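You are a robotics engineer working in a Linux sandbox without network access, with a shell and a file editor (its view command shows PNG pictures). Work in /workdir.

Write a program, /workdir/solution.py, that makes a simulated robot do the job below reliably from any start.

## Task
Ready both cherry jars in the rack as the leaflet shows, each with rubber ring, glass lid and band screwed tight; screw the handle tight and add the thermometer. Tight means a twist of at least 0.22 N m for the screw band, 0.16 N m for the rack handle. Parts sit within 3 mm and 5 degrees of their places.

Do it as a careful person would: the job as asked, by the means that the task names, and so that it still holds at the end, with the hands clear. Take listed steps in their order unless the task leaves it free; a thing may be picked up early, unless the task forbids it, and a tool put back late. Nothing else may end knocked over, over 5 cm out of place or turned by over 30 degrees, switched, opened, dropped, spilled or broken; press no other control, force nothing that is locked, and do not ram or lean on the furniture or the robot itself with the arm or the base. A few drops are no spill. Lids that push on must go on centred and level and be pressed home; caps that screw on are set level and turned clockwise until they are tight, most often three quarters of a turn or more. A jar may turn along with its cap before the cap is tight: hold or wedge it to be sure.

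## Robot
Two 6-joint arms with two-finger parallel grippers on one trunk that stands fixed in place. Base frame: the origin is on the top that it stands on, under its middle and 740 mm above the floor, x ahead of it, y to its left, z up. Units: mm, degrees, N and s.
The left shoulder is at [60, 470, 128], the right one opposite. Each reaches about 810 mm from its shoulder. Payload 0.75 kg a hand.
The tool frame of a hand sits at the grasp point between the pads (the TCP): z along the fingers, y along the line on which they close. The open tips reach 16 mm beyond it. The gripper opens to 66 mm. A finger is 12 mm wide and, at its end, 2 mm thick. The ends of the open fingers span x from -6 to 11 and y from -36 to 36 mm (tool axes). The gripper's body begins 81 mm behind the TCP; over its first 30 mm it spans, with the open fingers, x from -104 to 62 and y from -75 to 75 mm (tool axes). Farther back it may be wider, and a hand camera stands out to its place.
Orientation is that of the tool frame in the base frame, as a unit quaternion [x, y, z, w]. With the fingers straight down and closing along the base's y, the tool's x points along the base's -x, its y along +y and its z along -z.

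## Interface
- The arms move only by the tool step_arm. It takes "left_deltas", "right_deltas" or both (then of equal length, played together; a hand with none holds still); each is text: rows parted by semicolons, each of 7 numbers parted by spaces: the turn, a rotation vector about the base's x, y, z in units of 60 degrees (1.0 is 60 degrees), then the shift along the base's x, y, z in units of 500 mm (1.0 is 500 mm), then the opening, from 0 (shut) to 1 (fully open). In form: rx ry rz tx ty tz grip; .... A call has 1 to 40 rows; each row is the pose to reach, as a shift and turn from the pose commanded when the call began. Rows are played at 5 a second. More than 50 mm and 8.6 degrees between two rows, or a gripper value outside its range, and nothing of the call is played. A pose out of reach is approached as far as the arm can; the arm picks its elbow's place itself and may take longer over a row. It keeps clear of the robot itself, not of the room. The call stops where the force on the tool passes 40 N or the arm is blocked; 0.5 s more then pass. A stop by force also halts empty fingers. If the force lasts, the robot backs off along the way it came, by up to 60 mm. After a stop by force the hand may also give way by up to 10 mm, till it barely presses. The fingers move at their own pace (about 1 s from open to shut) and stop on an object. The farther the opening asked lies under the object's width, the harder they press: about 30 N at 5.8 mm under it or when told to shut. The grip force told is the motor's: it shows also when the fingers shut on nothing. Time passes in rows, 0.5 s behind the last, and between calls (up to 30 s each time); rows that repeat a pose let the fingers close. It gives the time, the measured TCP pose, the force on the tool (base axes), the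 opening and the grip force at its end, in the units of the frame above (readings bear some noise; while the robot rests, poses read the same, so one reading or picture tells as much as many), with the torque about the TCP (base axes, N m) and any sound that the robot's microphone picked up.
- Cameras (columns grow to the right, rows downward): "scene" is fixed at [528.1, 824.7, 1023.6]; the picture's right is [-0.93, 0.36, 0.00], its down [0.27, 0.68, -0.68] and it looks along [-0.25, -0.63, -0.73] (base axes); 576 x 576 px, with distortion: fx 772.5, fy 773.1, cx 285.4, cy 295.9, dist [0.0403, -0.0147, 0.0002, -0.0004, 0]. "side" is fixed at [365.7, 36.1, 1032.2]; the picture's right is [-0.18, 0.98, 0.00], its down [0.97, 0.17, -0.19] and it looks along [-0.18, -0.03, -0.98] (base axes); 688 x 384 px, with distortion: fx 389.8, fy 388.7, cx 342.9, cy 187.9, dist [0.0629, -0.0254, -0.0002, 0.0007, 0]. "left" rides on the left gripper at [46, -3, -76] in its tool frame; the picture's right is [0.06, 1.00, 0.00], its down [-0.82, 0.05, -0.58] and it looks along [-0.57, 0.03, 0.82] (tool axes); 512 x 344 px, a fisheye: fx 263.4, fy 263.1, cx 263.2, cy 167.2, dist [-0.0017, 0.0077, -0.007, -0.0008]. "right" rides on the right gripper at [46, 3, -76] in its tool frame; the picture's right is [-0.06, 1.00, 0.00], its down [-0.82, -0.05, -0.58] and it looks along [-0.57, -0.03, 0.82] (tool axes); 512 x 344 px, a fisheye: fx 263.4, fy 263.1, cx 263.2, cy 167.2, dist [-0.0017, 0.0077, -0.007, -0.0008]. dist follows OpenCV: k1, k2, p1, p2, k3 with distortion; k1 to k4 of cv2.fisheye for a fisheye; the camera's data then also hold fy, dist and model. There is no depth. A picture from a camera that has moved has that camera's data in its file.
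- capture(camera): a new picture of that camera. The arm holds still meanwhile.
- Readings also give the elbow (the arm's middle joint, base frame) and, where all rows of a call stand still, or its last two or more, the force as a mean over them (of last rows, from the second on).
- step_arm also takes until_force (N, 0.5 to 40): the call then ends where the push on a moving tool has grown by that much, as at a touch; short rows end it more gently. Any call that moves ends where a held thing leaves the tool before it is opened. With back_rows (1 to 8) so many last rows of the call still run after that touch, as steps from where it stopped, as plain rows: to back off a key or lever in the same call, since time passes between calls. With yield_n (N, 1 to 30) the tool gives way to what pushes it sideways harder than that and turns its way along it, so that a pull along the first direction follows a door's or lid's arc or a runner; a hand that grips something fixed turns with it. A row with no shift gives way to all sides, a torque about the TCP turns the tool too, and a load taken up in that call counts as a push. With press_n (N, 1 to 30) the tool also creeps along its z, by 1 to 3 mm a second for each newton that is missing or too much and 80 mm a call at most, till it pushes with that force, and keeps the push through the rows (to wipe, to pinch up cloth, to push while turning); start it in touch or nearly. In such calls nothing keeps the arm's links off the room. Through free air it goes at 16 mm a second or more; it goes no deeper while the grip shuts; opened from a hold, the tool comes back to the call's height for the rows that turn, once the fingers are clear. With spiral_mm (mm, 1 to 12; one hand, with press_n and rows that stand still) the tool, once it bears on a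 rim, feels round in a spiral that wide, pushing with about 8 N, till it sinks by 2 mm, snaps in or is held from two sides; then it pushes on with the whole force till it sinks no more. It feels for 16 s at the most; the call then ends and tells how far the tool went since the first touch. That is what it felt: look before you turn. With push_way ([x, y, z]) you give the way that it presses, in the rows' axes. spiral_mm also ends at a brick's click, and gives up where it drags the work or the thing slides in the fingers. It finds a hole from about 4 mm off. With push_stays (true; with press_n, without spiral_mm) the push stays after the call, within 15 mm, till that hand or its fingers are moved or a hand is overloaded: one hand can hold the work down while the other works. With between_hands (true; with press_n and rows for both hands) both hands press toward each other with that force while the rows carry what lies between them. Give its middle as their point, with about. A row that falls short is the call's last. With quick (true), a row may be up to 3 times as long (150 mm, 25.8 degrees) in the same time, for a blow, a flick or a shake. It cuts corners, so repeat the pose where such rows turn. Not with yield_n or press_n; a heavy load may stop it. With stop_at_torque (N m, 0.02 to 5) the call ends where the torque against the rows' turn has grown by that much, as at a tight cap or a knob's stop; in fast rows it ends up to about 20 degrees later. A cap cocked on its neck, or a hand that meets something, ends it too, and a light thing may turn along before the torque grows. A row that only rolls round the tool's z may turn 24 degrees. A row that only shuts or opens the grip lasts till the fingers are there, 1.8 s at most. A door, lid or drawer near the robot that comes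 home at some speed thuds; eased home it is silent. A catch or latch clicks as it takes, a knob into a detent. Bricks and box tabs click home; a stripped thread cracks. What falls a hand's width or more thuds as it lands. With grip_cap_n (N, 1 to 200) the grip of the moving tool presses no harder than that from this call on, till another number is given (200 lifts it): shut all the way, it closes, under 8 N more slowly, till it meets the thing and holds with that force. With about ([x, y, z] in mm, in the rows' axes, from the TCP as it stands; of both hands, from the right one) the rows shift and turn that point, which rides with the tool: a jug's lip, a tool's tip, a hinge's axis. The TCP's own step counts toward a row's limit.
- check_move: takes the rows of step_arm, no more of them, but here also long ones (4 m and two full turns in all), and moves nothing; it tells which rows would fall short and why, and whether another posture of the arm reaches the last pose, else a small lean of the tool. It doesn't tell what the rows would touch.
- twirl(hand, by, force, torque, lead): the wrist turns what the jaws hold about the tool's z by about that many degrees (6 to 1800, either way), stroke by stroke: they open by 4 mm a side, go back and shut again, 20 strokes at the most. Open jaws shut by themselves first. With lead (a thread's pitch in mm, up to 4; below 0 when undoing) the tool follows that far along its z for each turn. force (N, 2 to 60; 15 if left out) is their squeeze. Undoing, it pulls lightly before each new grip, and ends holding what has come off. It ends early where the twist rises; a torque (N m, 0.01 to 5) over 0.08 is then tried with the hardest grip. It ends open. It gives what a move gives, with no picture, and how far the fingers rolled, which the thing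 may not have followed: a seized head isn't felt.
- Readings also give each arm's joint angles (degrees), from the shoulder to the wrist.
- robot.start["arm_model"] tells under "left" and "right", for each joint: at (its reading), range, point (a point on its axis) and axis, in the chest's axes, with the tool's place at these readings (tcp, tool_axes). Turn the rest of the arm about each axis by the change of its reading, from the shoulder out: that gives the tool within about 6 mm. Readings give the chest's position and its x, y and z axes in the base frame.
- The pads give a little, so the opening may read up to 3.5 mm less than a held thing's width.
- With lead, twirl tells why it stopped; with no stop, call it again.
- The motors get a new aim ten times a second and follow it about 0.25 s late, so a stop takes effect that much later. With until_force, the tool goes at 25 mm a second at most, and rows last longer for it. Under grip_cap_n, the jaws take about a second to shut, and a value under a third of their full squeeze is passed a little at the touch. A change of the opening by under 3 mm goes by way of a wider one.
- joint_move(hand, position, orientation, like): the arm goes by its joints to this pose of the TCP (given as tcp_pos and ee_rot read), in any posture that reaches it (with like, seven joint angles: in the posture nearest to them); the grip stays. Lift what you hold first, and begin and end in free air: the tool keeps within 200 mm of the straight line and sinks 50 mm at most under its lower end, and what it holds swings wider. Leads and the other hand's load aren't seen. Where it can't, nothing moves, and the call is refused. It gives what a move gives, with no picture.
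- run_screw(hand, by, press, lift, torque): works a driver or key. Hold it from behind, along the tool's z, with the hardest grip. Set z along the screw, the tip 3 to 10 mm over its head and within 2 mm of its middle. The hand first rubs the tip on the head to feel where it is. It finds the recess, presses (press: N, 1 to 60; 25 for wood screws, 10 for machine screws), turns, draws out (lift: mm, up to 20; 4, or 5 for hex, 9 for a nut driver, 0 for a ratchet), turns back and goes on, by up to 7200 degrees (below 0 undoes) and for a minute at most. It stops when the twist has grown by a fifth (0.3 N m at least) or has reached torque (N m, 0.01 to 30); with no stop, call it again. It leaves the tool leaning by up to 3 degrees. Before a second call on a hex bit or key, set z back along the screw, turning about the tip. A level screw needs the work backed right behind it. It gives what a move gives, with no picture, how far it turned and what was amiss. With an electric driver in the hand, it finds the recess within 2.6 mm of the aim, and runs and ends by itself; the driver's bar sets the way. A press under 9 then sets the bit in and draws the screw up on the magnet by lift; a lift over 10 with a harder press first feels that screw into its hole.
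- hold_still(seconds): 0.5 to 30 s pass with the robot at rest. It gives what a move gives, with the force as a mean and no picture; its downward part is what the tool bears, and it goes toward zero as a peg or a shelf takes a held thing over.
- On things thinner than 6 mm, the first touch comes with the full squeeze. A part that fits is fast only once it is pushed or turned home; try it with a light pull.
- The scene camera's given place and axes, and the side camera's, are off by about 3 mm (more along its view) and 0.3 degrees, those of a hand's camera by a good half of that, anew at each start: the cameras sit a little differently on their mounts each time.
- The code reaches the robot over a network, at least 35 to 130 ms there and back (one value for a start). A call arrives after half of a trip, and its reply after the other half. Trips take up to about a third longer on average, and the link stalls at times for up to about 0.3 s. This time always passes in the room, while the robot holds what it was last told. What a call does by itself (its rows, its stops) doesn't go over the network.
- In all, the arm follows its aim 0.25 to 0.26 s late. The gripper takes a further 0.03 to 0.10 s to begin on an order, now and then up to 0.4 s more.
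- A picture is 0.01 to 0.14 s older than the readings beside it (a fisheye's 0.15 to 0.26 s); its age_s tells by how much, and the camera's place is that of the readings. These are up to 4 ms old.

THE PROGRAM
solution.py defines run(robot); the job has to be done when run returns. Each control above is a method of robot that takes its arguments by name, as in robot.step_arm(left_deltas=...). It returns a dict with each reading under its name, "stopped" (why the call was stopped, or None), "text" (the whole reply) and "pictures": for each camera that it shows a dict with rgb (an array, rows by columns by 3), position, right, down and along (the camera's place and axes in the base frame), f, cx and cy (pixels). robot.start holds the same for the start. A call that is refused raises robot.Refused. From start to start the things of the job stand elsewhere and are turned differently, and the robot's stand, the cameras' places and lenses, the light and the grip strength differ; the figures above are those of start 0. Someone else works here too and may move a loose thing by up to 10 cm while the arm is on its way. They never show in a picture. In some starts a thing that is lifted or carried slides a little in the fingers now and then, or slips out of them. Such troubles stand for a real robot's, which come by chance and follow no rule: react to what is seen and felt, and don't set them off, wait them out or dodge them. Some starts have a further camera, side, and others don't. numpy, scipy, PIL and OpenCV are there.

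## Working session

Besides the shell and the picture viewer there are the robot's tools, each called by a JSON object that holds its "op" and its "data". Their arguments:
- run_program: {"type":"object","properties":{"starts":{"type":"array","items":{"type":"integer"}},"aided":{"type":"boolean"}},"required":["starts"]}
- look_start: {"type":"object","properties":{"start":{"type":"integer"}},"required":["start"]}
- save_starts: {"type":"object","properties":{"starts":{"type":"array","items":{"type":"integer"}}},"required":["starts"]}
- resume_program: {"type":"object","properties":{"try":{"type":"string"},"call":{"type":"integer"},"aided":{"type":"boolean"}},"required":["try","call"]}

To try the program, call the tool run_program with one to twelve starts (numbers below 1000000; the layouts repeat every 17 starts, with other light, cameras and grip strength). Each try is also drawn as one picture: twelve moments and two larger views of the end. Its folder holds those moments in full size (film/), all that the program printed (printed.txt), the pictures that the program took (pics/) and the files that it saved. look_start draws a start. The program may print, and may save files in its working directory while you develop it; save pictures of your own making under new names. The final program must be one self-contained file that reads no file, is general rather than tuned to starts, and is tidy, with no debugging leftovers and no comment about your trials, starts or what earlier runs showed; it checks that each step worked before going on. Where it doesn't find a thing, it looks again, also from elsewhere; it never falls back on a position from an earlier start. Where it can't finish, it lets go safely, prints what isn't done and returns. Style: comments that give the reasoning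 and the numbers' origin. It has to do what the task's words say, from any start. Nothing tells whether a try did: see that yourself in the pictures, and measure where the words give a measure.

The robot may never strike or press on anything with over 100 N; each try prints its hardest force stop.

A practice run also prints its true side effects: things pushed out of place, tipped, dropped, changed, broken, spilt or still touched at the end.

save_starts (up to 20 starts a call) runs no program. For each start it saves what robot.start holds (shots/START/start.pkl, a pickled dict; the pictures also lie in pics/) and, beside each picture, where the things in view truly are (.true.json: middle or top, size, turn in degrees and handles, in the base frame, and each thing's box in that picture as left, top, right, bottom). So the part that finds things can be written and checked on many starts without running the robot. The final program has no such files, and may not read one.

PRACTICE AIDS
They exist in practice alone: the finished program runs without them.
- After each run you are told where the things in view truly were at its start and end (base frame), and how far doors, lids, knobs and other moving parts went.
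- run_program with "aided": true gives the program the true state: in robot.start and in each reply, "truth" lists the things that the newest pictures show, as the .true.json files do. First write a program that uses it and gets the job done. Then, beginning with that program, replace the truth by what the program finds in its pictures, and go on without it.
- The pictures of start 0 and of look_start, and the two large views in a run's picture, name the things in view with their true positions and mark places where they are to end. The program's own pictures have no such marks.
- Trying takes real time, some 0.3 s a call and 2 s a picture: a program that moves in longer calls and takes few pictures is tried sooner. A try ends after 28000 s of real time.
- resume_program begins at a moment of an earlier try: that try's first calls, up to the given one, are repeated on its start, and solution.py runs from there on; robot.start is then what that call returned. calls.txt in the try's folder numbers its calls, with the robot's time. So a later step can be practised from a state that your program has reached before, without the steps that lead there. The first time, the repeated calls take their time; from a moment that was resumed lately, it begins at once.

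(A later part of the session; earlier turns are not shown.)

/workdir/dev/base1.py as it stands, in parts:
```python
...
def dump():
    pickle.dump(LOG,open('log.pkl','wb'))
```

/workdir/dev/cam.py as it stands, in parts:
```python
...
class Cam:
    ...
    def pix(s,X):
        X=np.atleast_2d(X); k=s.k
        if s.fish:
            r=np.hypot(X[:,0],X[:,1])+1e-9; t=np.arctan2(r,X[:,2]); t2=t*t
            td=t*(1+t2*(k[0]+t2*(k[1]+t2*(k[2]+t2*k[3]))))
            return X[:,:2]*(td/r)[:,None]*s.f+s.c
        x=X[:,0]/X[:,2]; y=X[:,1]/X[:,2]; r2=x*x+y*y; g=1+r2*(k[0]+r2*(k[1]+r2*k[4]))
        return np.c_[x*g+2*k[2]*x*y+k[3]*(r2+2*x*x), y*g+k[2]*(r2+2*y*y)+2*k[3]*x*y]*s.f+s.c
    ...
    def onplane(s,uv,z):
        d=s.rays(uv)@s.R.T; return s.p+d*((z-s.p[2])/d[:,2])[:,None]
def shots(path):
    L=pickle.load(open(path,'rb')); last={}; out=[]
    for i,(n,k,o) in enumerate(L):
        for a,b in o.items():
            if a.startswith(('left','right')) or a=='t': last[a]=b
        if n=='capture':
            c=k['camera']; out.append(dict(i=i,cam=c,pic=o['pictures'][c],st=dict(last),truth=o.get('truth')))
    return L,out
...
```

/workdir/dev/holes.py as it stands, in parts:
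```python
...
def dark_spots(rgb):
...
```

View /workdir/v/a.png

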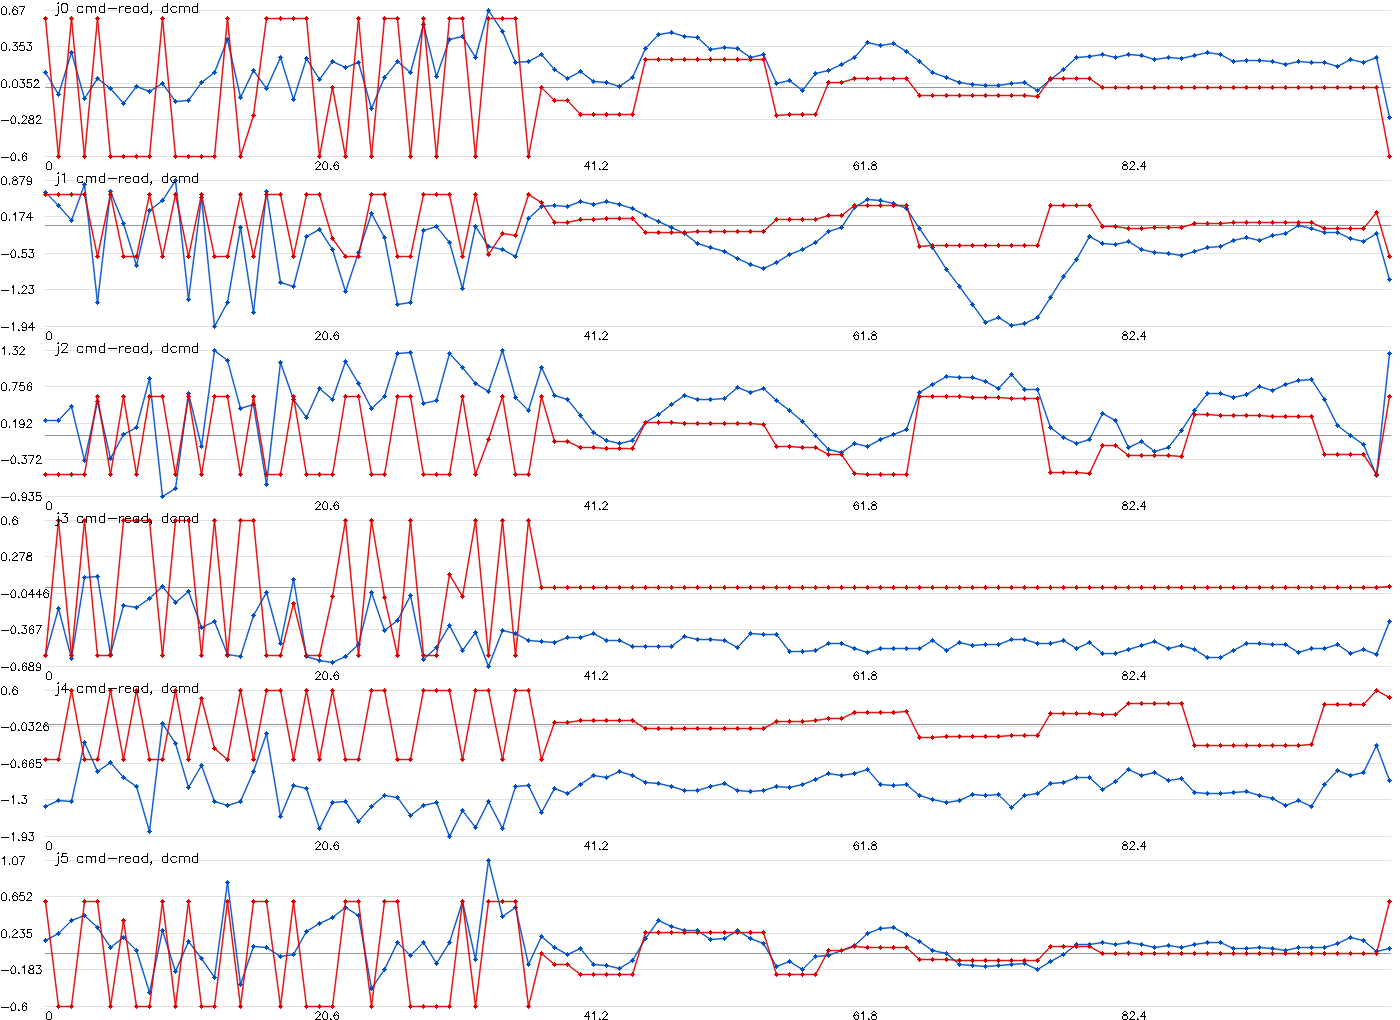

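```bash
cd /workdir; cat > dev/t4.py <<'EOF'
import sys; sys.path.insert(0,'dev')
from cam import *; from kin import *
np.set_printoptions(precision=3,suppress=True,linewidth=200,threshold=100000)
from scipy.ndimage import map_coordinates
for h in ['left','right']:
  M=[]
  for s in range(17):
    d=pickle.load(open(f'shots/{s}/start.pkl','rb')); c=Cam(d['pictures'][h]); g=c.rgb.mean(2)
    K=Kin(d['arm_model'][h]); Rm=K.R0.T@c.R; M.append(Rm)
    # finger edge along fixed rays
    res=[]
    for (a,b) in [((-.33,-.12),(-.24,-.10)),((.37,-.08),(.28,-.06)),((-.45,-.11),(-.48,-.22)),((.50,-.06),(.53,-.17))]:
        t=np.linspace(0,1,200)[:,None]; xy=np.array(a)*(1-t)+np.array(b)*t
        a0,b0=np.array(a),np.array(b); xy=a0+(b0-a0)*(t*2-.5)
        uv=xy*c.f+c.c; v=map_coordinates(g,uv[:,::-1].T,order=1); thr=(v[:10].mean()+v[-10:].mean())/2
        res.append(np.argmax(v>thr)*np.linalg.norm(b0-a0)*2/200*263)
    print(h,s,c.f,c.c,c.k,np.round(res,1),np.degrees(Rot.from_matrix(Rm).as_rotvec()))
  m=Rot.from_matrix(M).mean(); print(m.as_matrix().T)
EOF
python3 dev/t4.py
```

```text
left 0 [263.4 263.1] [263.2 167.2] [-0.002  0.008 -0.007 -0.001] [15.8 25.  37.2 32.4] [-28.085 -26.463  83.665]
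left 1 [263.4 263.1] [263.2 167.2] [-0.002  0.008 -0.007 -0.001] [12.4 28.6 36.3 31.5] [-28.056 -26.442  83.707]
left 2 [263.4 263.1] [263.2 167.2] [-0.002  0.008 -0.007 -0.001] [17.7 26.9 32.4 29.7] [-28.127 -26.492  83.719]
left 3 [263.4 263.1] [263.2 167.2] [-0.002  0.008 -0.007 -0.001] [ 6.5 21.1 46.2 39. ] [-28.174 -26.477  83.685]
left 4 [263.4 263.1] [263.2 167.2] [-0.002  0.008 -0.007 -0.001] [12.1 21.1 41.4 37.5] [-28.099 -26.326  83.581]
left 5 [263.4 263.1] [263.2 167.2] [-0.002  0.008 -0.007 -0.001] [15.5 25.7 42.  29.4] [-28.065 -26.449  83.621]
left 6 [263.4 263.1] [263.2 167.2] [-0.002  0.008 -0.007 -0.001] [17.2 22.8 37.5 32.7] [-27.995 -26.519  83.631]
left 7 [263.4 263.1] [263.2 167.2] [-0.002  0.008 -0.007 -0.001] [ 9.5 33.7 38.1 28.2] [-28.04  -26.505  83.639]
left 8 [263.4 263.1] [263.2 167.2] [-0.002  0.008 -0.007 -0.001] [12.6 26.4 35.4 29.7] [-28.069 -26.522  83.623]
left 9 [263.4 263.1] [263.2 167.2] [-0.002  0.008 -0.007 -0.001] [ 7.3 21.6 40.8 41.7] [-28.035 -26.519  83.564]
left 10 [263.4 263.1] [263.2 167.2] [-0.002  0.008 -0.007 -0.001] [15.  30.1 34.5 27.9] [-28.039 -26.59   83.69 ]
left 11 [263.4 263.1] [263.2 167.2] [-0.002  0.008 -0.007 -0.001] [15.5 25.5 38.1 33.6] [-28.087 -26.441  83.716]
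left 12 [263.4 263.1] [263.2 167.2] [-0.002  0.008 -0.007 -0.001] [12.6 23.3 39.6 35.4] [-28.095 -26.512  83.73 ]
left 13 [263.4 263.1] [263.2 167.2] [-0.002  0.008 -0.007 -0.001] [11.4 26.7 39.  31.8] [-28.065 -26.439  83.649]
left 14 [263.4 263.1] [263.2 167.2] [-0.002  0.008 -0.007 -0.001] [10.4 25.  41.1 35.7] [-28.139 -26.446  83.719]
left 15 [263.4 263.1] [263.2 167.2] [-0.002  0.008 -0.007 -0.001] [16.7 18.9 39.3 37.2] [-28.061 -26.467  83.631]
left 16 [263.4 263.1] [263.2 167.2] [-0.002  0.008 -0.007 -0.001] [ 5.8 25.2 44.7 36.6] [-28.038 -26.571  83.679]
[[ 0.059  0.998  0.   ]
 [-0.817  0.048 -0.575]
 [-0.574  0.034  0.818]]
right 0 [263.4 263.1] [263.2 167.2] [-0.002  0.008 -0.007 -0.001] [19.2 18.7 25.8 47.4] [-26.868 -28.527  90.252]
right 1 [263.4 263.1] [263.2 167.2] [-0.002  0.008 -0.007 -0.001] [20.6 20.9 31.5 45.9] [-26.854 -28.503  90.313]
right 2 [263.4 263.1] [263.2 167.2] [-0.002  0.008 -0.007 -0.001] [21.3 17.  25.5 47.7] [-26.912 -28.562  90.286]
right 3 [263.4 263.1] [263.2 167.2] [-0.002  0.008 -0.007 -0.001] [21.6 18.7 54.6 44.7] [-26.958 -28.55   90.269]
right 4 [263.4 263.1] [263.2 167.2] [-0.002  0.008 -0.007 -0.001] [19.9 18.2 37.5 45.6] [-26.878 -28.387  90.172]
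right 5 [263.4 263.1] [263.2 167.2] [-0.002  0.008 -0.007 -0.001] [18.7 23.8 25.5 44.7] [-26.844 -28.54   90.212]
right 6 [263.4 263.1] [263.2 167.2] [-0.002  0.008 -0.007 -0.001] [21.6 18.4 22.2 44.1] [-26.787 -28.621  90.229]
right 7 [263.4 263.1] [263.2 167.2] [-0.002  0.008 -0.007 -0.001] [14.5 24.  24.9 43.5] [-26.838 -28.607  90.229]
right 8 [263.4 263.1] [263.2 167.2] [-0.002  0.008 -0.007 -0.001] [23.8 17.5 26.1 48.6] [-26.851 -28.605  90.195]
right 9 [263.4 263.1] [263.2 167.2] [-0.002  0.008 -0.007 -0.001] [20.6 16.7 21.6 51. ] [-26.838 -28.61   90.129]
right 10 [263.4 263.1] [263.2 167.2] [-0.002  0.008 -0.007 -0.001] [20.1 20.9 25.2 46.5] [-26.833 -28.681  90.28 ]
right 11 [263.4 263.1] [263.2 167.2] [-0.002  0.008 -0.007 -0.001] [21.1 14.1 24.6 47.4] [-26.893 -28.531  90.319]
right 12 [263.4 263.1] [263.2 167.2] [-0.002  0.008 -0.007 -0.001] [17.5 14.3 30.  53.4] [-26.89  -28.586  90.289]
right 13 [263.4 263.1] [263.2 167.2] [-0.002  0.008 -0.007 -0.001] [17.  19.9 27.  48. ] [-26.835 -28.519  90.222]
right 14 [263.4 263.1] [263.2 167.2] [-0.002  0.008 -0.007 -0.001] [21.3 20.9 22.2 43.5] [-26.893 -28.521  90.312]
right 15 [263.4 263.1] [263.2 167.2] [-0.002  0.008 -0.007 -0.001] [19.9 18.7 25.2 47.1] [-26.846 -28.55   90.217]
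right 16 [263.4 263.1] [263.2 167.2] [-0.002  0.008 -0.007 -0.001] [17.2 17.7 50.1 51. ] [-26.848 -28.669  90.243]
[[-0.061  0.998  0.   ]
 [-0.817 -0.049 -0.575]
 [-0.574 -0.035  0.818]]
```

```bash
cd /workdir; cat > dev/edge.py <<'EOF'
import numpy as np, cv2
from scipy.ndimage import map_coordinates
CH={'green':(-1,1,0),'orange':(1,-1.3,0),'yellow':(.5,.5,-1),'bright':(.33,.34,.33),'red':(1,-.5,-.5)}
def finger_mask(rgb):
    g=cv2.GaussianBlur(rgb.max(2),(0,0),1)
    m=(g<62).astype(np.uint8); m=cv2.morphologyEx(m,cv2.MORPH_OPEN,np.ones((3,3),np.uint8))
    n,lab,st,_=cv2.connectedComponentsWithStats(m)
    big=np.isin(lab,[i for i in range(1,n) if st[i,4]>4000])
    return cv2.dilate(big.astype(np.uint8),np.ones((7,7),np.uint8))>0
def rim_edges(cam,c,r,z,side,ch,pol,w,n=48,thr=3,mask=None,p=None,R=None):
    p=cam.p if p is None else p; R=cam.R if R is None else R
    a=np.arange(n)*2*np.pi/n; e=np.c_[np.cos(a),np.sin(a),0*a]
    X=np.array([c[0],c[1],z])+r*e; v=p-X; v/=np.linalg.norm(v,axis=1)[:,None]; f=(e*v).sum(1)
    keep={'all':f<9,'far':f<-0.03,'near':f>0.03}[side]
    pr=lambda P:cam.pix((P-p)@R)
    uv=pr(X); t=pr(X+np.cross([0,0,1],e)*.2)-uv; nn=np.c_[t[:,1],-t[:,0]]; nn/=np.linalg.norm(nn,axis=1)[:,None]
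    nn*=np.sign(((pr(X+e*.2)-uv)*nn).sum(1))[:,None]
    H,W=cam.rgb.shape[:2]; keep&=(uv[:,0]>w+3)&(uv[:,0]<W-w-3)&(uv[:,1]>w+3)&(uv[:,1]<H-w-3)
    if not hasattr(cam,'ch'): cam.ch={}
    if ch not in cam.ch: cam.ch[ch]=cv2.GaussianBlur(cam.rgb.astype(np.float32)@np.float32(CH[ch]),(0,0),.8)
    s=np.arange(-w-.5,w+.51,.5); P=uv[:,None]+s[None,:,None]*nn[:,None]
    prof=map_coordinates(cam.ch[ch],[P[...,1],P[...,0]],order=1,mode='nearest')
    g=(prof[:,:-2]-prof[:,2:])*pol; k=np.clip(g.argmax(1),1,g.shape[1]-2); i=np.arange(n)
    g0,g1,g2=g[i,k-1],g[i,k],g[i,k+1]; keep&=(g1>thr)&(g1>=g0)&(g1>=g2)
    off=s[1:-1][k]+.25*(g0-g2)/np.minimum(g0-2*g1+g2,-1e-6)
    q=uv+nn*off[:,None]
    if mask is not None: keep&=~mask[np.clip(np.round(q[:,1]).astype(int),0,H-1),np.clip(np.round(q[:,0]).astype(int),0,W-1)]
    return e[keep],q[keep],nn[keep]
EOF
cat > dev/ba1.py <<'EOF'
import sys; sys.path.insert(0,'dev')
from cam import *; from kin import *; from holes import *; from edge import *
from scipy.optimize import least_squares
np.set_printoptions(precision=2,suppress=True,linewidth=200,threshold=100000)
def hole_model(a=60,r=17,z=4):
    an=np.arange(6)*np.pi/3; H=np.r_[[[0,0]],np.c_[np.cos(an),np.sin(an)]*r]
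    return np.c_[np.r_[H+[a,0],H-[a,0]],np.full(14,z)]
RIMS={'glass lid':[(23.5,12,'all','green',1)],
 'screw band':[(27,28.5,'far','yellow',1),(27,0.5,'near','yellow',1),(17.5,29,'near','yellow',-1)],
 'rubber ring':[(23.5,20,'far','orange',1),(23.5,16,'near','orange',1),(18.5,20,'near','orange',-1),(18.5,16,'far','orange',-1)]}
def solve_pose(c,p,R,Hw,huv,E,prior=None):
    def res(x):
        Rn=Rot.from_rotvec(x[3:]/300).as_matrix()@R; pn=p+x[:3]; r=[(c.pix((Hw-pn)@Rn)-huv).ravel()*2] if len(Hw) else []
        for X,q,nn in E: r.append(((c.pix((X-pn)@Rn)-q)*nn).sum(1)*.7)
        r.append((pn-c.p)/30); r.append(Rot.from_matrix(Rn@c.R.T).as_rotvec()/.15)
        return np.hstack(r)
    o=least_squares(res,np.zeros(6),loss='soft_l1',f_scale=.7); return p+o.x[:3],Rot.from_rotvec(o.x[3:]/300).as_matrix()@R,o
def process(run):
    L,S=shots(f'runs/{run}/log.pkl'); T=L[0][2]['truth']; rack=[t for t in T if t['name']=='boiler rack'][0]
    Hw=Rot.from_euler('z',rack['yaw'],degrees=True).apply(hole_model())+[*rack['centre'][:2],0]
    out=[]
    for s in S:
        if s['cam'] not in('left','right'): continue
        c=Cam(s['pic']); m=finger_mask(c.rgb); sp=dark_spots(c.rgb); sp=sp[~m[sp[:,1].astype(int),sp[:,0].astype(int)]][:,:2]
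        if len(sp)<5: continue
        P=c.onplane(sp,4)[:,:2]; best=(0,)
        for i in range(len(P)):
            for j in (0,7):
                for dy in (-4,0,4):
                    Q=Rot.from_euler('z',dy,degrees=True).apply(Hw-Hw[j])[:,:2]+P[i]
                    if np.linalg.norm(P[i]-Hw[j,:2])>55: continue
                    D=np.linalg.norm(Q[:,None]-P[None],axis=2); sc=np.exp(-(D.min(1)/6)**2).sum()
                    if sc>best[0]: best=(sc,D)
        if best[0]<4.5: continue
        D=best[1]; k=np.where(D.min(1)<6)[0]; uv=sp[D.argmin(1)[k]]; p,R=c.p,c.R
        for it in range(3):
            p,R,o=solve_pose(c,p,R,Hw[k],uv,[])
            D=np.linalg.norm(c.pix((Hw-p)@R)[:,None]-sp[None],axis=2); k=np.where(D.min(1)<(5,3,2)[it])[0]; uv=sp[D.argmin(1)[k]]
        if len(k)<6: continue
        for w in (7,4,2.5):
            E=[];EE=[]
            for ti,t in enumerate(T):
                if np.linalg.norm(np.array(t['centre'])-p)>480: continue
                for ri,(r,z,side,ch,pol) in enumerate(RIMS.get(t['name'],[])):
                    e,q,nn=rim_edges(c,t['centre'],r,z,side,ch,pol,w,32,mask=m,p=p,R=R)
                    if len(e)>4: E.append((np.array([*t['centre'][:2],z])+r*e,q,nn)); EE.append((ti,ri,e,q,nn))
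            p,R,o=solve_pose(c,p,R,Hw[k],uv,E)
        out.append(dict(s=s,c=c,p=p,R=R,k=k,uv=uv,E=EE))
    pickle.dump((L[0][2],out,[(n,k,{a:b for a,b in o.items() if a not in('pictures','truth','text')}) for n,k,o in L]),open(f'dev/obs_{run}.pkl','wb'))
    print(run,len(out),len(S))
    for o in out[::9]: print(o['s']['cam'],len(o['k']),sum(len(e[2]) for e in o['E']),o['p']-o['c'].p,np.degrees(Rot.from_matrix(o['R']@o['c'].R.T).as_rotvec()))
if __name__=='__main__':
    for r in sys.argv[1:]: process(r)
EOF
time python3 dev/ba1.py 004_start2 004_start3 004_start9
```

```text
004_start2 92 98
left 8 23 [-12.51 -23.4   -1.38] [ 3.94  0.37 -1.39]
left 7 18 [-6.13 27.07 -2.26] [-9.89 -0.65  3.89]
left 9 37 [ 8.8  33.59  1.06] [-10.76   3.86   0.26]
left 8 43 [ 3.06 -6.63 -8.53] [-0.85  1.72  2.09]
left 7 26 [ 56.2    7.77 -16.92] [-3.09 13.41 -4.56]
left 8 24 [ 57.54   7.49 -18.08] [-3.28 13.73 -4.98]
right 8 93 [  3.49 -18.92   0.08] [3.5  3.58 1.8 ]
right 7 0 [-4.76 11.25 -8.38] [-0.67  0.42 -3.59]
right 8 0 [ -4.16  28.88 -19.56] [1.22 1.48 2.14]
right 9 0 [ -3.21  26.09 -25.09] [0.04 1.83 2.15]
right 7 14 [-47.84  33.72   2.44] [-6.63 -6.23 -5.42]
004_start3 88 97
left 10 59 [ 1.05 14.95 -6.43] [-3.47  1.28 -2.72]
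left 8 15 [-10.4   27.67  -7.74] [-12.04  -0.43   2.04]
left 9 10 [  5.01 -41.98   0.57] [8.82 2.28 0.63]
left 8 19 [ 13.04 -31.37  11.54] [ 2.59  3.72 -0.28]
left 6 19 [ 13.54 -10.05 -17.2 ] [-0.71  4.58 -1.72]
left 7 31 [31.8   7.2  -3.48] [-2.32  9.48 -0.83]
right 10 40 [ 40.12 -19.29 -11.71] [6.71 8.68 1.35]
right 8 0 [-2.06 50.61  3.93] [-12.79  -4.13   2.82]
right 10 16 [ -4.12  31.69 -20.72] [-6.04 -2.12  0.34]
right 8 96 [  6.97 -26.11 -11.43] [ 2.6  -1.36  0.1 ]
004_start9 77 96
left 11 10 [ 11.29  24.32 -27.41] [-6.79 -4.45 -2.98]
left 7 24 [-17.53   8.79   5.32] [-2.74 -9.28 -2.35]
left 9 0 [ 14.78  31.31 -13.13] [-6.38 -3.44 -4.46]
left 8 50 [ 1.92 17.41 -8.03] [-0.05 -5.62 -3.1 ]
left 8 60 [ 2.76 16.29 -6.96] [ 0.27 -5.23 -3.16]
right 8 10 [ -0.77 -19.59  -6.25] [ 8.91 -2.62  2.62]
right 10 0 [  1.38 -16.92 -36.02] [ 7.63 -4.33  2.29]
right 8 6 [ 18.52  34.59 -18.63] [-2.99 -1.92  2.31]
right 7 0 [ 3.95 35.36 16.44] [-9.41 -3.44  4.24]
real	0m32.751s
user	0m31.108s
sys	0m2.200s
```

```bash
cd /workdir; sed -i 's/a=60,r=17,z=4/a=64,r=18,z=4/' dev/ba1.py; python3 dev/ba1.py 004_start2 004_start3 004_start9 | head -26
```

```text
004_start2 93 98
left 8 12 [ -3.33 -21.88  24.13] [ 4.42  4.27 -2.16]
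left 12 18 [  6.32 -12.62 -11.57] [1.85 3.5  0.34]
left 13 8 [  0.54 -14.38   2.17] [1.39 1.71 1.34]
left 11 85 [-3.23 -8.11  4.91] [0.29 0.99 1.42]
left 11 143 [-15.85  -0.63  -8.54] [-1.6  -2.63  1.63]
left 12 144 [-17.1   -1.37  -9.69] [-1.63 -2.76  1.65]
right 8 9 [  0.81 -27.54 -11.35] [ 8.53  1.72 -0.32]
right 13 106 [ -0.37  -9.68 -22.77] [5.84 1.95 1.37]
right 8 87 [-11.9    2.12  -3.86] [0.95 0.22 1.48]
right 9 31 [17.06 11.74 -7.89] [1.42 4.16 2.38]
right 10 114 [  1.28 -10.69 -19.08] [5.48 2.53 1.44]
004_start3 81 97
left 14 121 [-15.82  -6.69 -18.91] [-1.87 -2.56 -1.5 ]
left 11 125 [-10.18  -6.6  -14.8 ] [-2.11 -2.65 -1.08]
left 9 60 [  4.21 -14.27  -0.55] [-0.14  1.94 -0.96]
left 9 123 [-11.5   -5.11 -16.25] [-2.47 -2.34 -1.24]
left 10 124 [-12.68  -5.7  -16.14] [-2.34 -2.56 -1.23]
right 11 28 [  1.03  11.69 -14.03] [-2.66 -3.69 -0.87]
right 10 12 [ -4.23 -32.56 -22.72] [ 6.19 -3.86 -0.63]
right 10 45 [ 12.78  -8.04 -21.72] [ 1.32 -1.2  -0.38]
right 11 122 [ 5.3  17.17 -3.1 ] [-3.28 -2.3  -1.43]
004_start9 69 96
left 8 5 [-46.68   2.77 -23.98] [ -0.45 -17.66   2.63]
left 9 44 [-20.19  11.9   -0.18] [ -1.75 -10.82  -3.13]
left 8 106 [  2.41 -13.91   5.23] [ 5.41 -5.37 -2.61]
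```

```bash
cd /workdir; cat > dev/t5.py <<'EOF'
import sys; sys.path.insert(0,'dev')
from ba1 import *
for run in ['004_start2','004_start3']:
    st,obs,_=pickle.load(open(f'dev/obs_{run}.pkl','rb')); rack=[t for t in st['truth'] if t['name']=='boiler rack'][0]
    for o in [o for o in obs if len(o['k'])>=12][:14:2]:
        c=o['c']
        def res(x):
            Hw=Rot.from_euler('z',rack['yaw'],degrees=True).apply(hole_model(64,x[6]))+[*rack['centre'][:2],0]
            return (c.pix((Hw[o['k']]-o['p']-x[:3])@(Rot.from_rotvec(x[3:6]/300).as_matrix()@o['R']))-o['uv']).ravel()
        r=least_squares(res,np.r_[np.zeros(6),18],loss='soft_l1',f_scale=.3); print(len(o['k']),r.x,np.std(r.fun),o['p']+r.x[:3]-c.p)
EOF
python3 dev/t5.py
```

```text
13 [14.03 -0.26 -0.07 -0.48 16.31 -1.01 17.42] 0.2168538391482151 [ -4.69  -1.5  -13.49]
12 [ 2.46  5.05 -3.68 -7.69  3.77  0.2  17.62] 0.08743806134643753 [-1.04 -3.64 -8.45]
14 [-7.74  3.33  0.77 -4.02 -9.91  1.32 17.53] 0.09536997729191629 [ -4.02  -0.22 -10.4 ]
13 [-0.74  6.47 -2.96 -8.13 -0.7   0.74 17.55] 0.08562638965882734 [ -3.25  -2.51 -10.  ]
12 [ -9.87  11.75   2.69 -15.32 -15.29   4.11  17.53] 0.07486182314313312 [-3.54 -0.87 -8.87]
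13 [15.22 -0.24  0.03 -0.58 17.81 -1.24 17.42] 0.225297864131701 [ -2.89  -1.49 -12.86]
13 [ 9.51 -8.8   1.98 10.51 11.68 -1.73 17.64] 0.07470262645640349 [-2.97 -4.38 -9.5 ]
14 [11.63 -0.97  1.62  0.87 14.6   0.96 17.56] 0.17460080086054525 [ -4.19  -7.66 -17.29]
13 [-1.56  6.14 -5.51 -8.94 -1.66  0.49 17.57] 0.04884802410816263 [ -6.35  -9.39 -14.31]
14 [-5.02 -8.34 -2.6   9.64 -5.81 -0.34 17.77] 0.15420533225559507 [-3.46  8.89 -8.76]
12 [ 1.95 -8.79 -3.84 10.02  1.02  4.23 17.57] 0.08711492032359132 [  1.11   2.8  -15.95]
12 [ 1.98 -3.9  -3.48  4.5   0.35  3.27 17.74] 0.13152843031147304 [  3.08   6.92 -11.68]
```

```bash
cd /workdir; sed -i 's/a=64,r=18,z=4/a=62,r=17,z=4/' dev/ba1.py; python3 dev/ba1.py 004_start2 004_start3 004_start9 | head -13
cat > dev/ba2.py <<'EOF'
import sys; sys.path.insert(0,'dev')
from ba1 import *
import scipy.sparse as sp
# free camera poses, shared geometry
run=sys.argv[1]
st,obs,calls=pickle.load(open(f'dev/obs_{run}.pkl','rb')); T=st['truth']; rack=[t for t in T if t['name']=='boiler rack'][0]
obs=[o for o in obs if len(o['k'])>=8]
names=list(RIMS); g0=[];gi={}
for n in names:
    for ri,r in enumerate(RIMS[n]): gi[n,ri]=len(g0); g0+=[r[0],r[1]]
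g0=np.array(g0+[4.]); nT=len(T); n0=len(g0)+2*nT+1
def res_o(x,i):
    o=obs[i]; g=g0+x[:len(g0)]; d=x[len(g0):len(g0)+2*nT].reshape(-1,2); y=x[n0+6*i:n0+6*i+6]; c=o['c']
    p=o['p']+y[:3]; R=Rot.from_rotvec(y[3:]/300).as_matrix()@o['R']
    Hw=Rot.from_euler('z',rack['yaw']+x[n0-1],degrees=True).apply(hole_model(62,17,g[-1]))+[*(rack['centre'][:2]+d[T.index(rack)]),0]
    r=[(c.pix((Hw[o['k']]-p)@R)-o['uv']).ravel()/.12]
    for ti,ri,e,q,nn in o['E']:
        k=gi[T[ti]['name'],ri]; X=np.array([*(T[ti]['centre'][:2]+d[ti]),g[k+1]])+g[k]*e
        r.append(((c.pix((X-p)@R)-q)*nn).sum(1)/.4)
    return np.hstack(r)
x=np.zeros(n0+6*len(obs))
pri=np.r_[np.tile([2,1.],len(g0)//2),2,np.full(2*nT,.3),.3,np.full(6*len(obs),50)]
for it in range(6):
    H=np.diag(1/pri**2); b=-x/pri**2; tot=[]
    for i in range(len(obs)):
        r=res_o(x,i); idx=np.r_[:n0,n0+6*i:n0+6*i+6]; J=np.zeros((len(r),len(idx)))
        for a,j in enumerate(idx):
            y=x.copy(); y[j]+=1e-3; J[:,a]=(res_o(y,i)-r)/1e-3
        w=1/(1+(r/1.5)**2); H[np.ix_(idx,idx)]+=J.T@(J*w[:,None]); b[idx]-=J.T@(w*r); tot.append(r)
    x+=np.linalg.solve(H,b)
print(np.median(abs(np.hstack(tot))))
g=g0+x[:len(g0)]
for k,v in gi.items(): print(k,g[v:v+2])
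print('hole z',g[-1],x[len(g0):n0])
C=np.linalg.inv(H)
for i,o in enumerate(obs):
    y=x[n0+6*i:n0+6*i+6]; o['p']=o['p']+y[:3]; o['R']=Rot.from_rotvec(y[3:]/300).as_matrix()@o['R']; o['H']=H[n0+6*i:n0+6*i+6,n0+6*i:n0+6*i+6]; o['c'].ch={}
pickle.dump((st,obs,calls),open(f'dev/fit_{run}.pkl','wb'))
EOF
for r in 004_start2 004_start3 004_start9; do python3 dev/ba2.py $r & done; wait
```

```text
004_start2 78 98
left 7 13 [ 4.39 -7.03 11.87] [ 1.21  4.8  -3.08]
left 6 17 [51.79  5.04 -8.  ] [-2.26 13.71 -5.2 ]
left 7 5 [ 23.71  10.85 -17.61] [-4.9  5.  -3.6]
left 7 76 [-2.63 -3.58  3.81] [-0.87  1.02  1.49]
left 8 15 [ 32.68  15.46 -16.37] [-5.2   6.89 -4.14]
right 8 0 [-45.2  -13.18 -17.63] [ 5.59 -8.05 -3.82]
right 7 7 [-90.67 -19.21 -48.67] [ 10.15 -23.17  -2.78]
right 9 21 [-40.13 -13.77 -59.16] [ 8.2  -5.92 -1.31]
right 8 40 [-29.3  15.1 -18.7] [ 1.   -2.98  1.24]
004_start3 83 97
left 9 14 [-35.98   7.35 -23.93] [-4.99 -3.65  3.84]
left 9 12 [-59.74  -0.72 -26.73] [-3.42 -9.24  4.64]
1.0762605898449351
('glass lid', 0) [23.14 11.43]
('screw band', 0) [26.25 28.82]
('screw band', 1) [26.65  1.45]
('screw band', 2) [16.92 28.47]
('rubber ring', 0) [26.31 20.48]
('rubber ring', 1) [22.35 15.34]
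('rubber ring', 2) [18.53 20.01]
('rubber ring', 3) [21.22 15.6 ]
hole z 5.437462710250781 [-0.1   1.32  0.    0.   -0.06  0.14  0.56  0.09  0.    0.   -0.09  0.29 -0.37 -0.06  0.    0.   -0.17 -0.84  0.24 -0.93  0.    0.    0.    0.    0.    0.   -0.02]
1.1145961941057334
('glass lid', 0) [24.1  10.47]
('screw band', 0) [26.54 30.53]
('screw band', 1) [27.37  1.69]
('screw band', 2) [17.4  30.21]
('rubber ring', 0) [22.98 20.36]
('rubber ring', 1) [23.06 14.27]
('rubber ring', 2) [16.86 17.09]
('rubber ring', 3) [17.59 16.84]
hole z 5.86023704703111 [-0.15  0.99  0.    0.    0.84 -0.94  1.19 -0.64  0.    0.   -0.96  1.21 -0.17  0.03  0.    0.   -0.61 -0.64 -0.14 -0.01  0.    0.    0.    0.    0.    0.   -0.18]
1.4468027796453953
('glass lid', 0) [23.38 13.66]
('screw band', 0) [27.09 30.57]
('screw band', 1) [26.94  2.11]
('screw band', 2) [16.46 28.7 ]
('rubber ring', 0) [23.49 18.95]
('rubber ring', 1) [24.5 15.3]
('rubber ring', 2) [17.28 17.58]
('rubber ring', 3) [17.77 14.91]
hole z 4.962021130460265 [-1.17  0.61  0.    0.   -0.09  0.    0.62  0.03  0.    0.    0.72 -0.14  0.24 -0.34  0.    0.   -0.07 -0.34 -0.24  0.18  0.    0.    0.    0.    0.    0.    0.    0.    0.01]
```

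```bash
cd /workdir; python3 - <<'EOF'
s=open('dev/ba1.py').read()
a=s.index("        for i in range(len(P)):"); b=s.index("        best[0]<4.5") if False else s.index("        if best[0]<4.5")
s=s[:a]+"""        Z=P[:,0]+1j*P[:,1]; Hz=Hw[:,0]+1j*Hw[:,1]
        for i in np.where(abs(Z-Hz[0])<60)[0]:
            for j in np.where(abs(Z-Hz[7])<60)[0]:
                f=(Z[j]-Z[i])/(Hz[7]-Hz[0])
                if abs(f-1)>.25: continue
                D=abs((Z[i]+f*(Hz-Hz[0]))[:,None]-Z[None]); sc=np.exp(-(D.min(1)/3.5)**2).sum()
                if sc>best[0]: best=(sc,D)
"""+s[b:]
s=s.replace("best[0]<4.5","best[0]<7").replace("D.min(1)<6","D.min(1)<4").replace("z=4)","z=5)")
open('dev/ba1.py','w').write(s)
EOF
python3 dev/ba1.py 004_start2 004_start3 004_start9 >v/o.txt;  head -13 v/o.txt; for r in 004_start2 004_start3 004_start9; do python3 dev/ba2.py $r | head -10 | cut -c1-50 | tr '\n' ' '; echo; done
```

```text
004_start2 77 98
left 13 7 [ -7.3   -7.27 -20.56] [-0.97 -1.48  1.42]
left 12 0 [ -5.12  -1.13 -13.89] [-1.08  0.64  1.07]
left 13 0 [ -3.67  -8.51 -18.6 ] [-1.44  1.12  1.45]
left 11 32 [-12.12 -17.83  -7.34] [ 2.42 -1.7   1.74]
left 12 115 [-23.71  -3.31 -16.95] [-1.74 -4.77  1.72]
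right 14 8 [  2.79   3.15 -16.76] [0.64 2.45 1.57]
right 12 18 [  4.54   5.31 -19.74] [1.41 2.44 1.85]
right 11 11 [-29.23  11.72 -15.28] [ 2.55 -3.    2.09]
right 10 23 [ 10.36  -6.88 -24.36] [4.99 4.91 1.52]
004_start3 55 97
left 14 122 [-18.73  -6.83 -28.66] [-2.54 -3.77 -1.54]
left 11 0 [-11.32  -2.43 -18.49] [-2.37  0.63 -1.18]
0.6920592136641721 ('glass lid', 0) [22.68 12.58] ('screw band', 0) [24.93 28.18] ('screw band', 1) [25.13  0.5 ] ('screw band', 2) [15.4  26.84] ('rubber ring', 0) [22.81 20.52] ('rubber ring', 1) [23.26 15.56] ('rubber ring', 2) [17.4  18.74] ('rubber ring', 3) [17.25 17.28] hole z 10.417643483436645 [ 0.86  0.92  0.    0.   
0.7018328384817365 ('glass lid', 0) [22.44 10.45] ('screw band', 0) [24.07 28.18] ('screw band', 1) [24.39 -0.97] ('screw band', 2) [16.13 27.05] ('rubber ring', 0) [22.91 21.59] ('rubber ring', 1) [22.9  16.16] ('rubber ring', 2) [16.32 19.2 ] ('rubber ring', 3) [17.35 18.26] hole z 11.504841571432198 [-0.12  1.01  0.    0.   
0.8961584856681977 ('glass lid', 0) [22.82  4.58] ('screw band', 0) [23.95 29.37] ('screw band', 1) [24.66  0.35] ('screw band', 2) [23.25 36.95] ('rubber ring', 0) [22.65 20.3 ] ('rubber ring', 1) [23.   14.51] ('rubber ring', 2) [16.5  17.99] ('rubber ring', 3) [16.91 17.37] hole z 6.11508443172554 [-0.94 -0.73  0.    0.   - 
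```

```bash
cd /workdir; cat > dev/ba3.py <<'EOF'
import sys; sys.path.insert(0,'dev')
from ba1 import *
def grav(K,q):
    p,R,A,P=K.fk(q)
    pts=[(1,.8,(P[1]+P[2])/2),(2,.35,(P[2]+P[3])/2),(3,.3,(P[3]+P[4])/2),(4,.12,(P[4]+P[5])/2),(5,.65,p+R@[-8,0,-95])]
    t=np.zeros(6)
    for l,m,c in pts:
        for j in range(l+1): t[j]+=A[j]@np.cross((c-P[j])/1000,[0,0,-9.81*m])
    return t
def prep(st,obs,calls,h):
    K=Kin(st['arm_model'][h]); out=[]; hist={}; prev=None; sg=np.zeros(6); play=None
    for i,(n,k,o) in enumerate(calls):
        if h+'_joint angles' in o:
            q=np.radians(np.array(o[h+'_joint angles'])[IDX]); q=K.ik(np.array(o[h+'_tcp_pos']),Rot.from_quat(o[h+'_ee_rot']).as_matrix(),q)
            if prev is not None: sg=np.clip(sg+np.degrees(q-prev)/.3,-1,1)
            prev=q
        hist[i]=(prev,sg.copy())
    for o in obs:
        if o['s']['cam']!=h: continue
        q,sg=hist[o['s']['i']]; o['q']=q; o['sg']=sg; o['tau']=grav(K,q); o['fk']=K.fk(q); out.append(o)
    return K,out
if __name__=='__main__':
  for run in sys.argv[1:]:
    st,obs,calls=pickle.load(open(f'dev/obs_{run}.pkl','rb')); rack=[t for t in st['truth'] if t['name']=='boiler rack'][0]
    for h in ('left','right'):
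        K,O=prep(st,obs,calls,h)
        for mode in (0,1,2):
            def pose(x,o):
                dq=np.radians(x[:6]+x[6:12]*o['tau']+x[12:18]*o['sg']); p,R,_,_=K.fk(o['q']+dq); p0,R0=o['fk'][:2]
                Rm=R0.T@o['c'].R; return p+R@(np.array([46.48,-2.77 if h=='left' else 2.77,-76.15])+x[18:21]),R@Rm@Rot.from_rotvec(np.radians(x[21:24])).as_matrix()
            pri=np.r_[np.full(6,5),np.full(6,2 if mode>0 else 1e-4),np.full(6,1 if mode>1 else 1e-4),2,2,2,.3,.3,.3,5,5,3,.3,.3,.3]
            def res(x,full=False):
                Hw=Rot.from_euler('z',rack['yaw']+x[29],degrees=True).apply(hole_model(64+x[24],17.5+x[25],5+x[26]))+[*(rack['centre'][:2]+x[27:29]),0]; r=[]
                for o in O:
                    p,R=pose(x,o); r.append((o['c'].pix((Hw[o['k']]-p)@R)-o['uv']))
                if full: return r
                return np.r_[np.vstack(r).ravel(),x/pri]
            r=least_squares(res,np.zeros(30),loss='soft_l1',x_scale=pri,max_nfev=25); x=r.x
            print(run,h,mode,len(O),'rms',np.sqrt(np.mean(r.fun[:-30]**2)).round(2),'off',x[:6],'comp',x[6:12],'bl',x[12:18],'mount',x[18:24],'geo',x[24:27]+[64,17.5,5])
EOF
python3 dev/ba3.py 004_start2 > v/o1.txt & python3 dev/ba3.py 004_start9 > v/o2.txt; wait; cat v/o1.txt v/o2.txt
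```

```text
004_start2 left 0 41 rms 0.76 off [-0.04 -0.05 -0.19  1.32 -0.57  0.78] comp [ 0.  0. -0.  0. -0. -0.] bl [-0.  0. -0.  0.  0.  0.] mount [ 1.5  -0.89 -0.09 -0.06  0.19  0.12] geo [65.8  17.99  7.6 ]
004_start2 left 1 41 rms 0.76 off [-0.06 -0.54  0.24  1.32 -0.61  0.78] comp [-0.    0.03 -0.05  0.59  0.13 -0.12] bl [-0.  0. -0.  0.  0.  0.] mount [ 1.39 -0.89  1.2  -0.04  0.19  0.12] geo [65.92 18.02  7.17]
004_start2 left 2 41 rms 0.76 off [-0.08 -0.49  0.03  1.35 -0.63  0.82] comp [ 0.    0.03  0.01  0.64  0.04 -0.18] bl [-0.01 -0.01 -0.02  0.01 -0.02 -0.  ] mount [ 1.59 -0.94  0.8  -0.06  0.19  0.13] geo [66.   18.04  7.01]
004_start2 right 0 36 rms 1.01 off [-0.48  0.21 -0.26  2.78 -0.53 -2.66] comp [-0. -0. -0.  0. -0. -0.] bl [-0.  0. -0. -0.  0.  0.] mount [-0.18 -1.62 -1.23 -0.08  0.14  0.11] geo [65.95 18.09  8.36]
004_start2 right 1 36 rms 1.0 off [-0.6  -0.44  0.39  2.8  -0.55 -2.66] comp [-0.    0.02 -0.03  1.03 -0.16 -0.06] bl [-0.  0. -0.  0. -0.  0.] mount [ 0.01 -1.27  0.7  -0.13  0.06  0.06] geo [66.04 18.11  7.28]
004_start2 right 2 36 rms 0.99 off [-0.58 -0.24  0.38  2.8  -0.4  -2.67] comp [ 0.    0.   -0.07  1.05 -0.41  0.01] bl [-0.02  0.   -0.02 -0.   -0.04 -0.01] mount [ 0.5  -1.67  0.33 -0.22  0.12  0.1 ] geo [66.08 18.12  7.95]
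004_start9 left 0 41 rms 0.28 off [ 0.65  0.53  0.01 -4.56  1.45 -1.93] comp [ 0. -0.  0. -0.  0.  0.] bl [-0. -0.  0.  0. -0.  0.] mount [-5.63  0.25  1.8   0.15  0.18  0.12] geo [65.82 18.04  6.63]
004_start9 left 1 41 rms 0.29 off [ 0.71  2.67 -1.12 -4.51  1.48 -1.96] comp [-0.   -0.16  0.03 -1.57 -0.07  0.7 ] bl [-0. -0.  0. -0. -0.  0.] mount [-5.03  0.26 -0.92  0.04  0.18  0.11] geo [65.83 18.03  6.  ]
004_start9 left 2 41 rms 0.27 off [ 0.71  2.76 -2.02 -4.5   1.55 -1.92] comp [-0.   -0.16  0.25 -1.63 -0.26  0.54] bl [-0.01 -0.03 -0.01 -0.02 -0.02  0.03] mount [-5.03  0.36 -0.96  0.05  0.16  0.11] geo [65.73 18.01  5.95]
004_start9 right 0 23 rms 0.89 off [ 2.49  0.49 -0.57 -5.29 -1.09 -0.22] comp [-0. -0.  0. -0.  0. -0.] bl [-0.  0.  0.  0. -0. -0.] mount [ 0.72 -1.35  0.9  -0.09  0.07  0.07] geo [66.16 18.16  8.53]
004_start9 right 1 23 rms 0.88 off [ 2.52  1.14 -0.09 -5.33 -0.95 -0.14] comp [ 0.   -0.05 -0.24 -0.22  0.47  0.01] bl [0. 0. 0. 0. 0. 0.] mount [ 1.   -1.7   1.02 -0.16  0.17  0.14] geo [66.1  18.14  7.62]
004_start9 right 2 23 rms 0.88 off [ 2.53  1.09  0.48 -5.33 -0.97 -0.13] comp [ 0.   -0.06 -0.4  -0.11  0.62 -0.01] bl [0.02 0.02 0.01 0.03 0.01 0.  ] mount [ 0.66 -1.65  0.88 -0.08  0.14  0.12] geo [66.15 18.15  7.9 ]
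```

```bash
cd /workdir; sed -i 's/a=62,r=17,z=5/a=66,r=18.1,z=7/' dev/ba1.py; sed -i 's/hole_model(62,17,g\[-1\])/hole_model(66+x[n0-2],18.1+x[n0-3],g[-1])/; s/n0=len(g0)+2\*nT+1/n0=len(g0)+2*nT+3/; s/np.full(2\*nT,.3),.3,/np.full(2*nT,.3),1,1,.3,/; s/g0+\[4.\]/g0+[7.]/; s/x\[len(g0):n0\])$/x[n0-3:n0])/' dev/ba2.py;  python3 dev/ba1.py 004_start2 004_start3 > v/o.txt & python3 dev/ba1.py 004_start9 >v/o1.txt; wait;  head -13 v/o.txt; for r in 004_start2 004_start3 004_start9; do python3 dev/ba2.py $r | head -10 | cut -c1-50 | tr '\n' ' '; echo; done
```

```text
004_start2 77 98
left 13 89 [-5.26 -6.31  2.75] [-0.42  1.22  1.55]
left 12 48 [-0.78 -1.69  0.34] [-0.84  0.87  1.1 ]
left 13 10 [-5.21 -0.19 -0.14] [-1.38  0.58  1.44]
left 11 150 [-3.85 -1.    1.04] [-1.11  0.58  1.48]
left 12 149 [-4.82 -1.4   0.2 ] [-1.11  0.57  1.5 ]
right 14 113 [-1.06 -3.59 -2.17] [1.5  2.45 1.78]
right 12 108 [-1.9  -3.09 -3.39] [1.61 1.93 1.74]
right 11 32 [-7.33  2.11  0.69] [2.57 0.03 2.07]
right 10 111 [ 1.39 -3.67 -3.54] [2.7  2.46 1.48]
004_start3 56 97
left 14 119 [-2.38 -3.84 -7.29] [-1.99  0.82 -1.59]
left 11 28 [-6.36 -7.2  -5.88] [-1.16  1.01 -1.56]
0.46350229942459115 ('glass lid', 0) [23.65 10.37] ('screw band', 0) [26.26 28.01] ('screw band', 1) [26.48  0.52] ('screw band', 2) [17.22 28.81] ('rubber ring', 0) [23.61 20.3 ] ('rubber ring', 1) [23.84 16.75] ('rubber ring', 2) [17.96 19.73] ('rubber ring', 3) [17.98 17.13] hole z 8.325064135456419 [-0.02  0.06 -0.01] 
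0.5028576930088775 ('glass lid', 0) [23.19 10.86] ('screw band', 0) [25.63 28.17] ('screw band', 1) [26.05  0.57] ('screw band', 2) [16.96 28.65] ('rubber ring', 0) [23.76 20.29] ('rubber ring', 1) [23.63 16.46] ('rubber ring', 2) [17.54 19.41] ('rubber ring', 3) [17.94 17.35] hole z 7.877637300703384 [ 0.01  0.02 -0.32] 
0.4405051967350158 ('glass lid', 0) [23.36 11.12] ('screw band', 0) [25.66 28.04] ('screw band', 1) [26.35 -0.02] ('screw band', 2) [17.45 28.32] ('rubber ring', 0) [23.79 20.28] ('rubber ring', 1) [24.03 16.91] ('rubber ring', 2) [17.68 19.38] ('rubber ring', 3) [18.08 17.67] hole z 7.980498791538873 [ 0.02  0.11 -0.18] 
```

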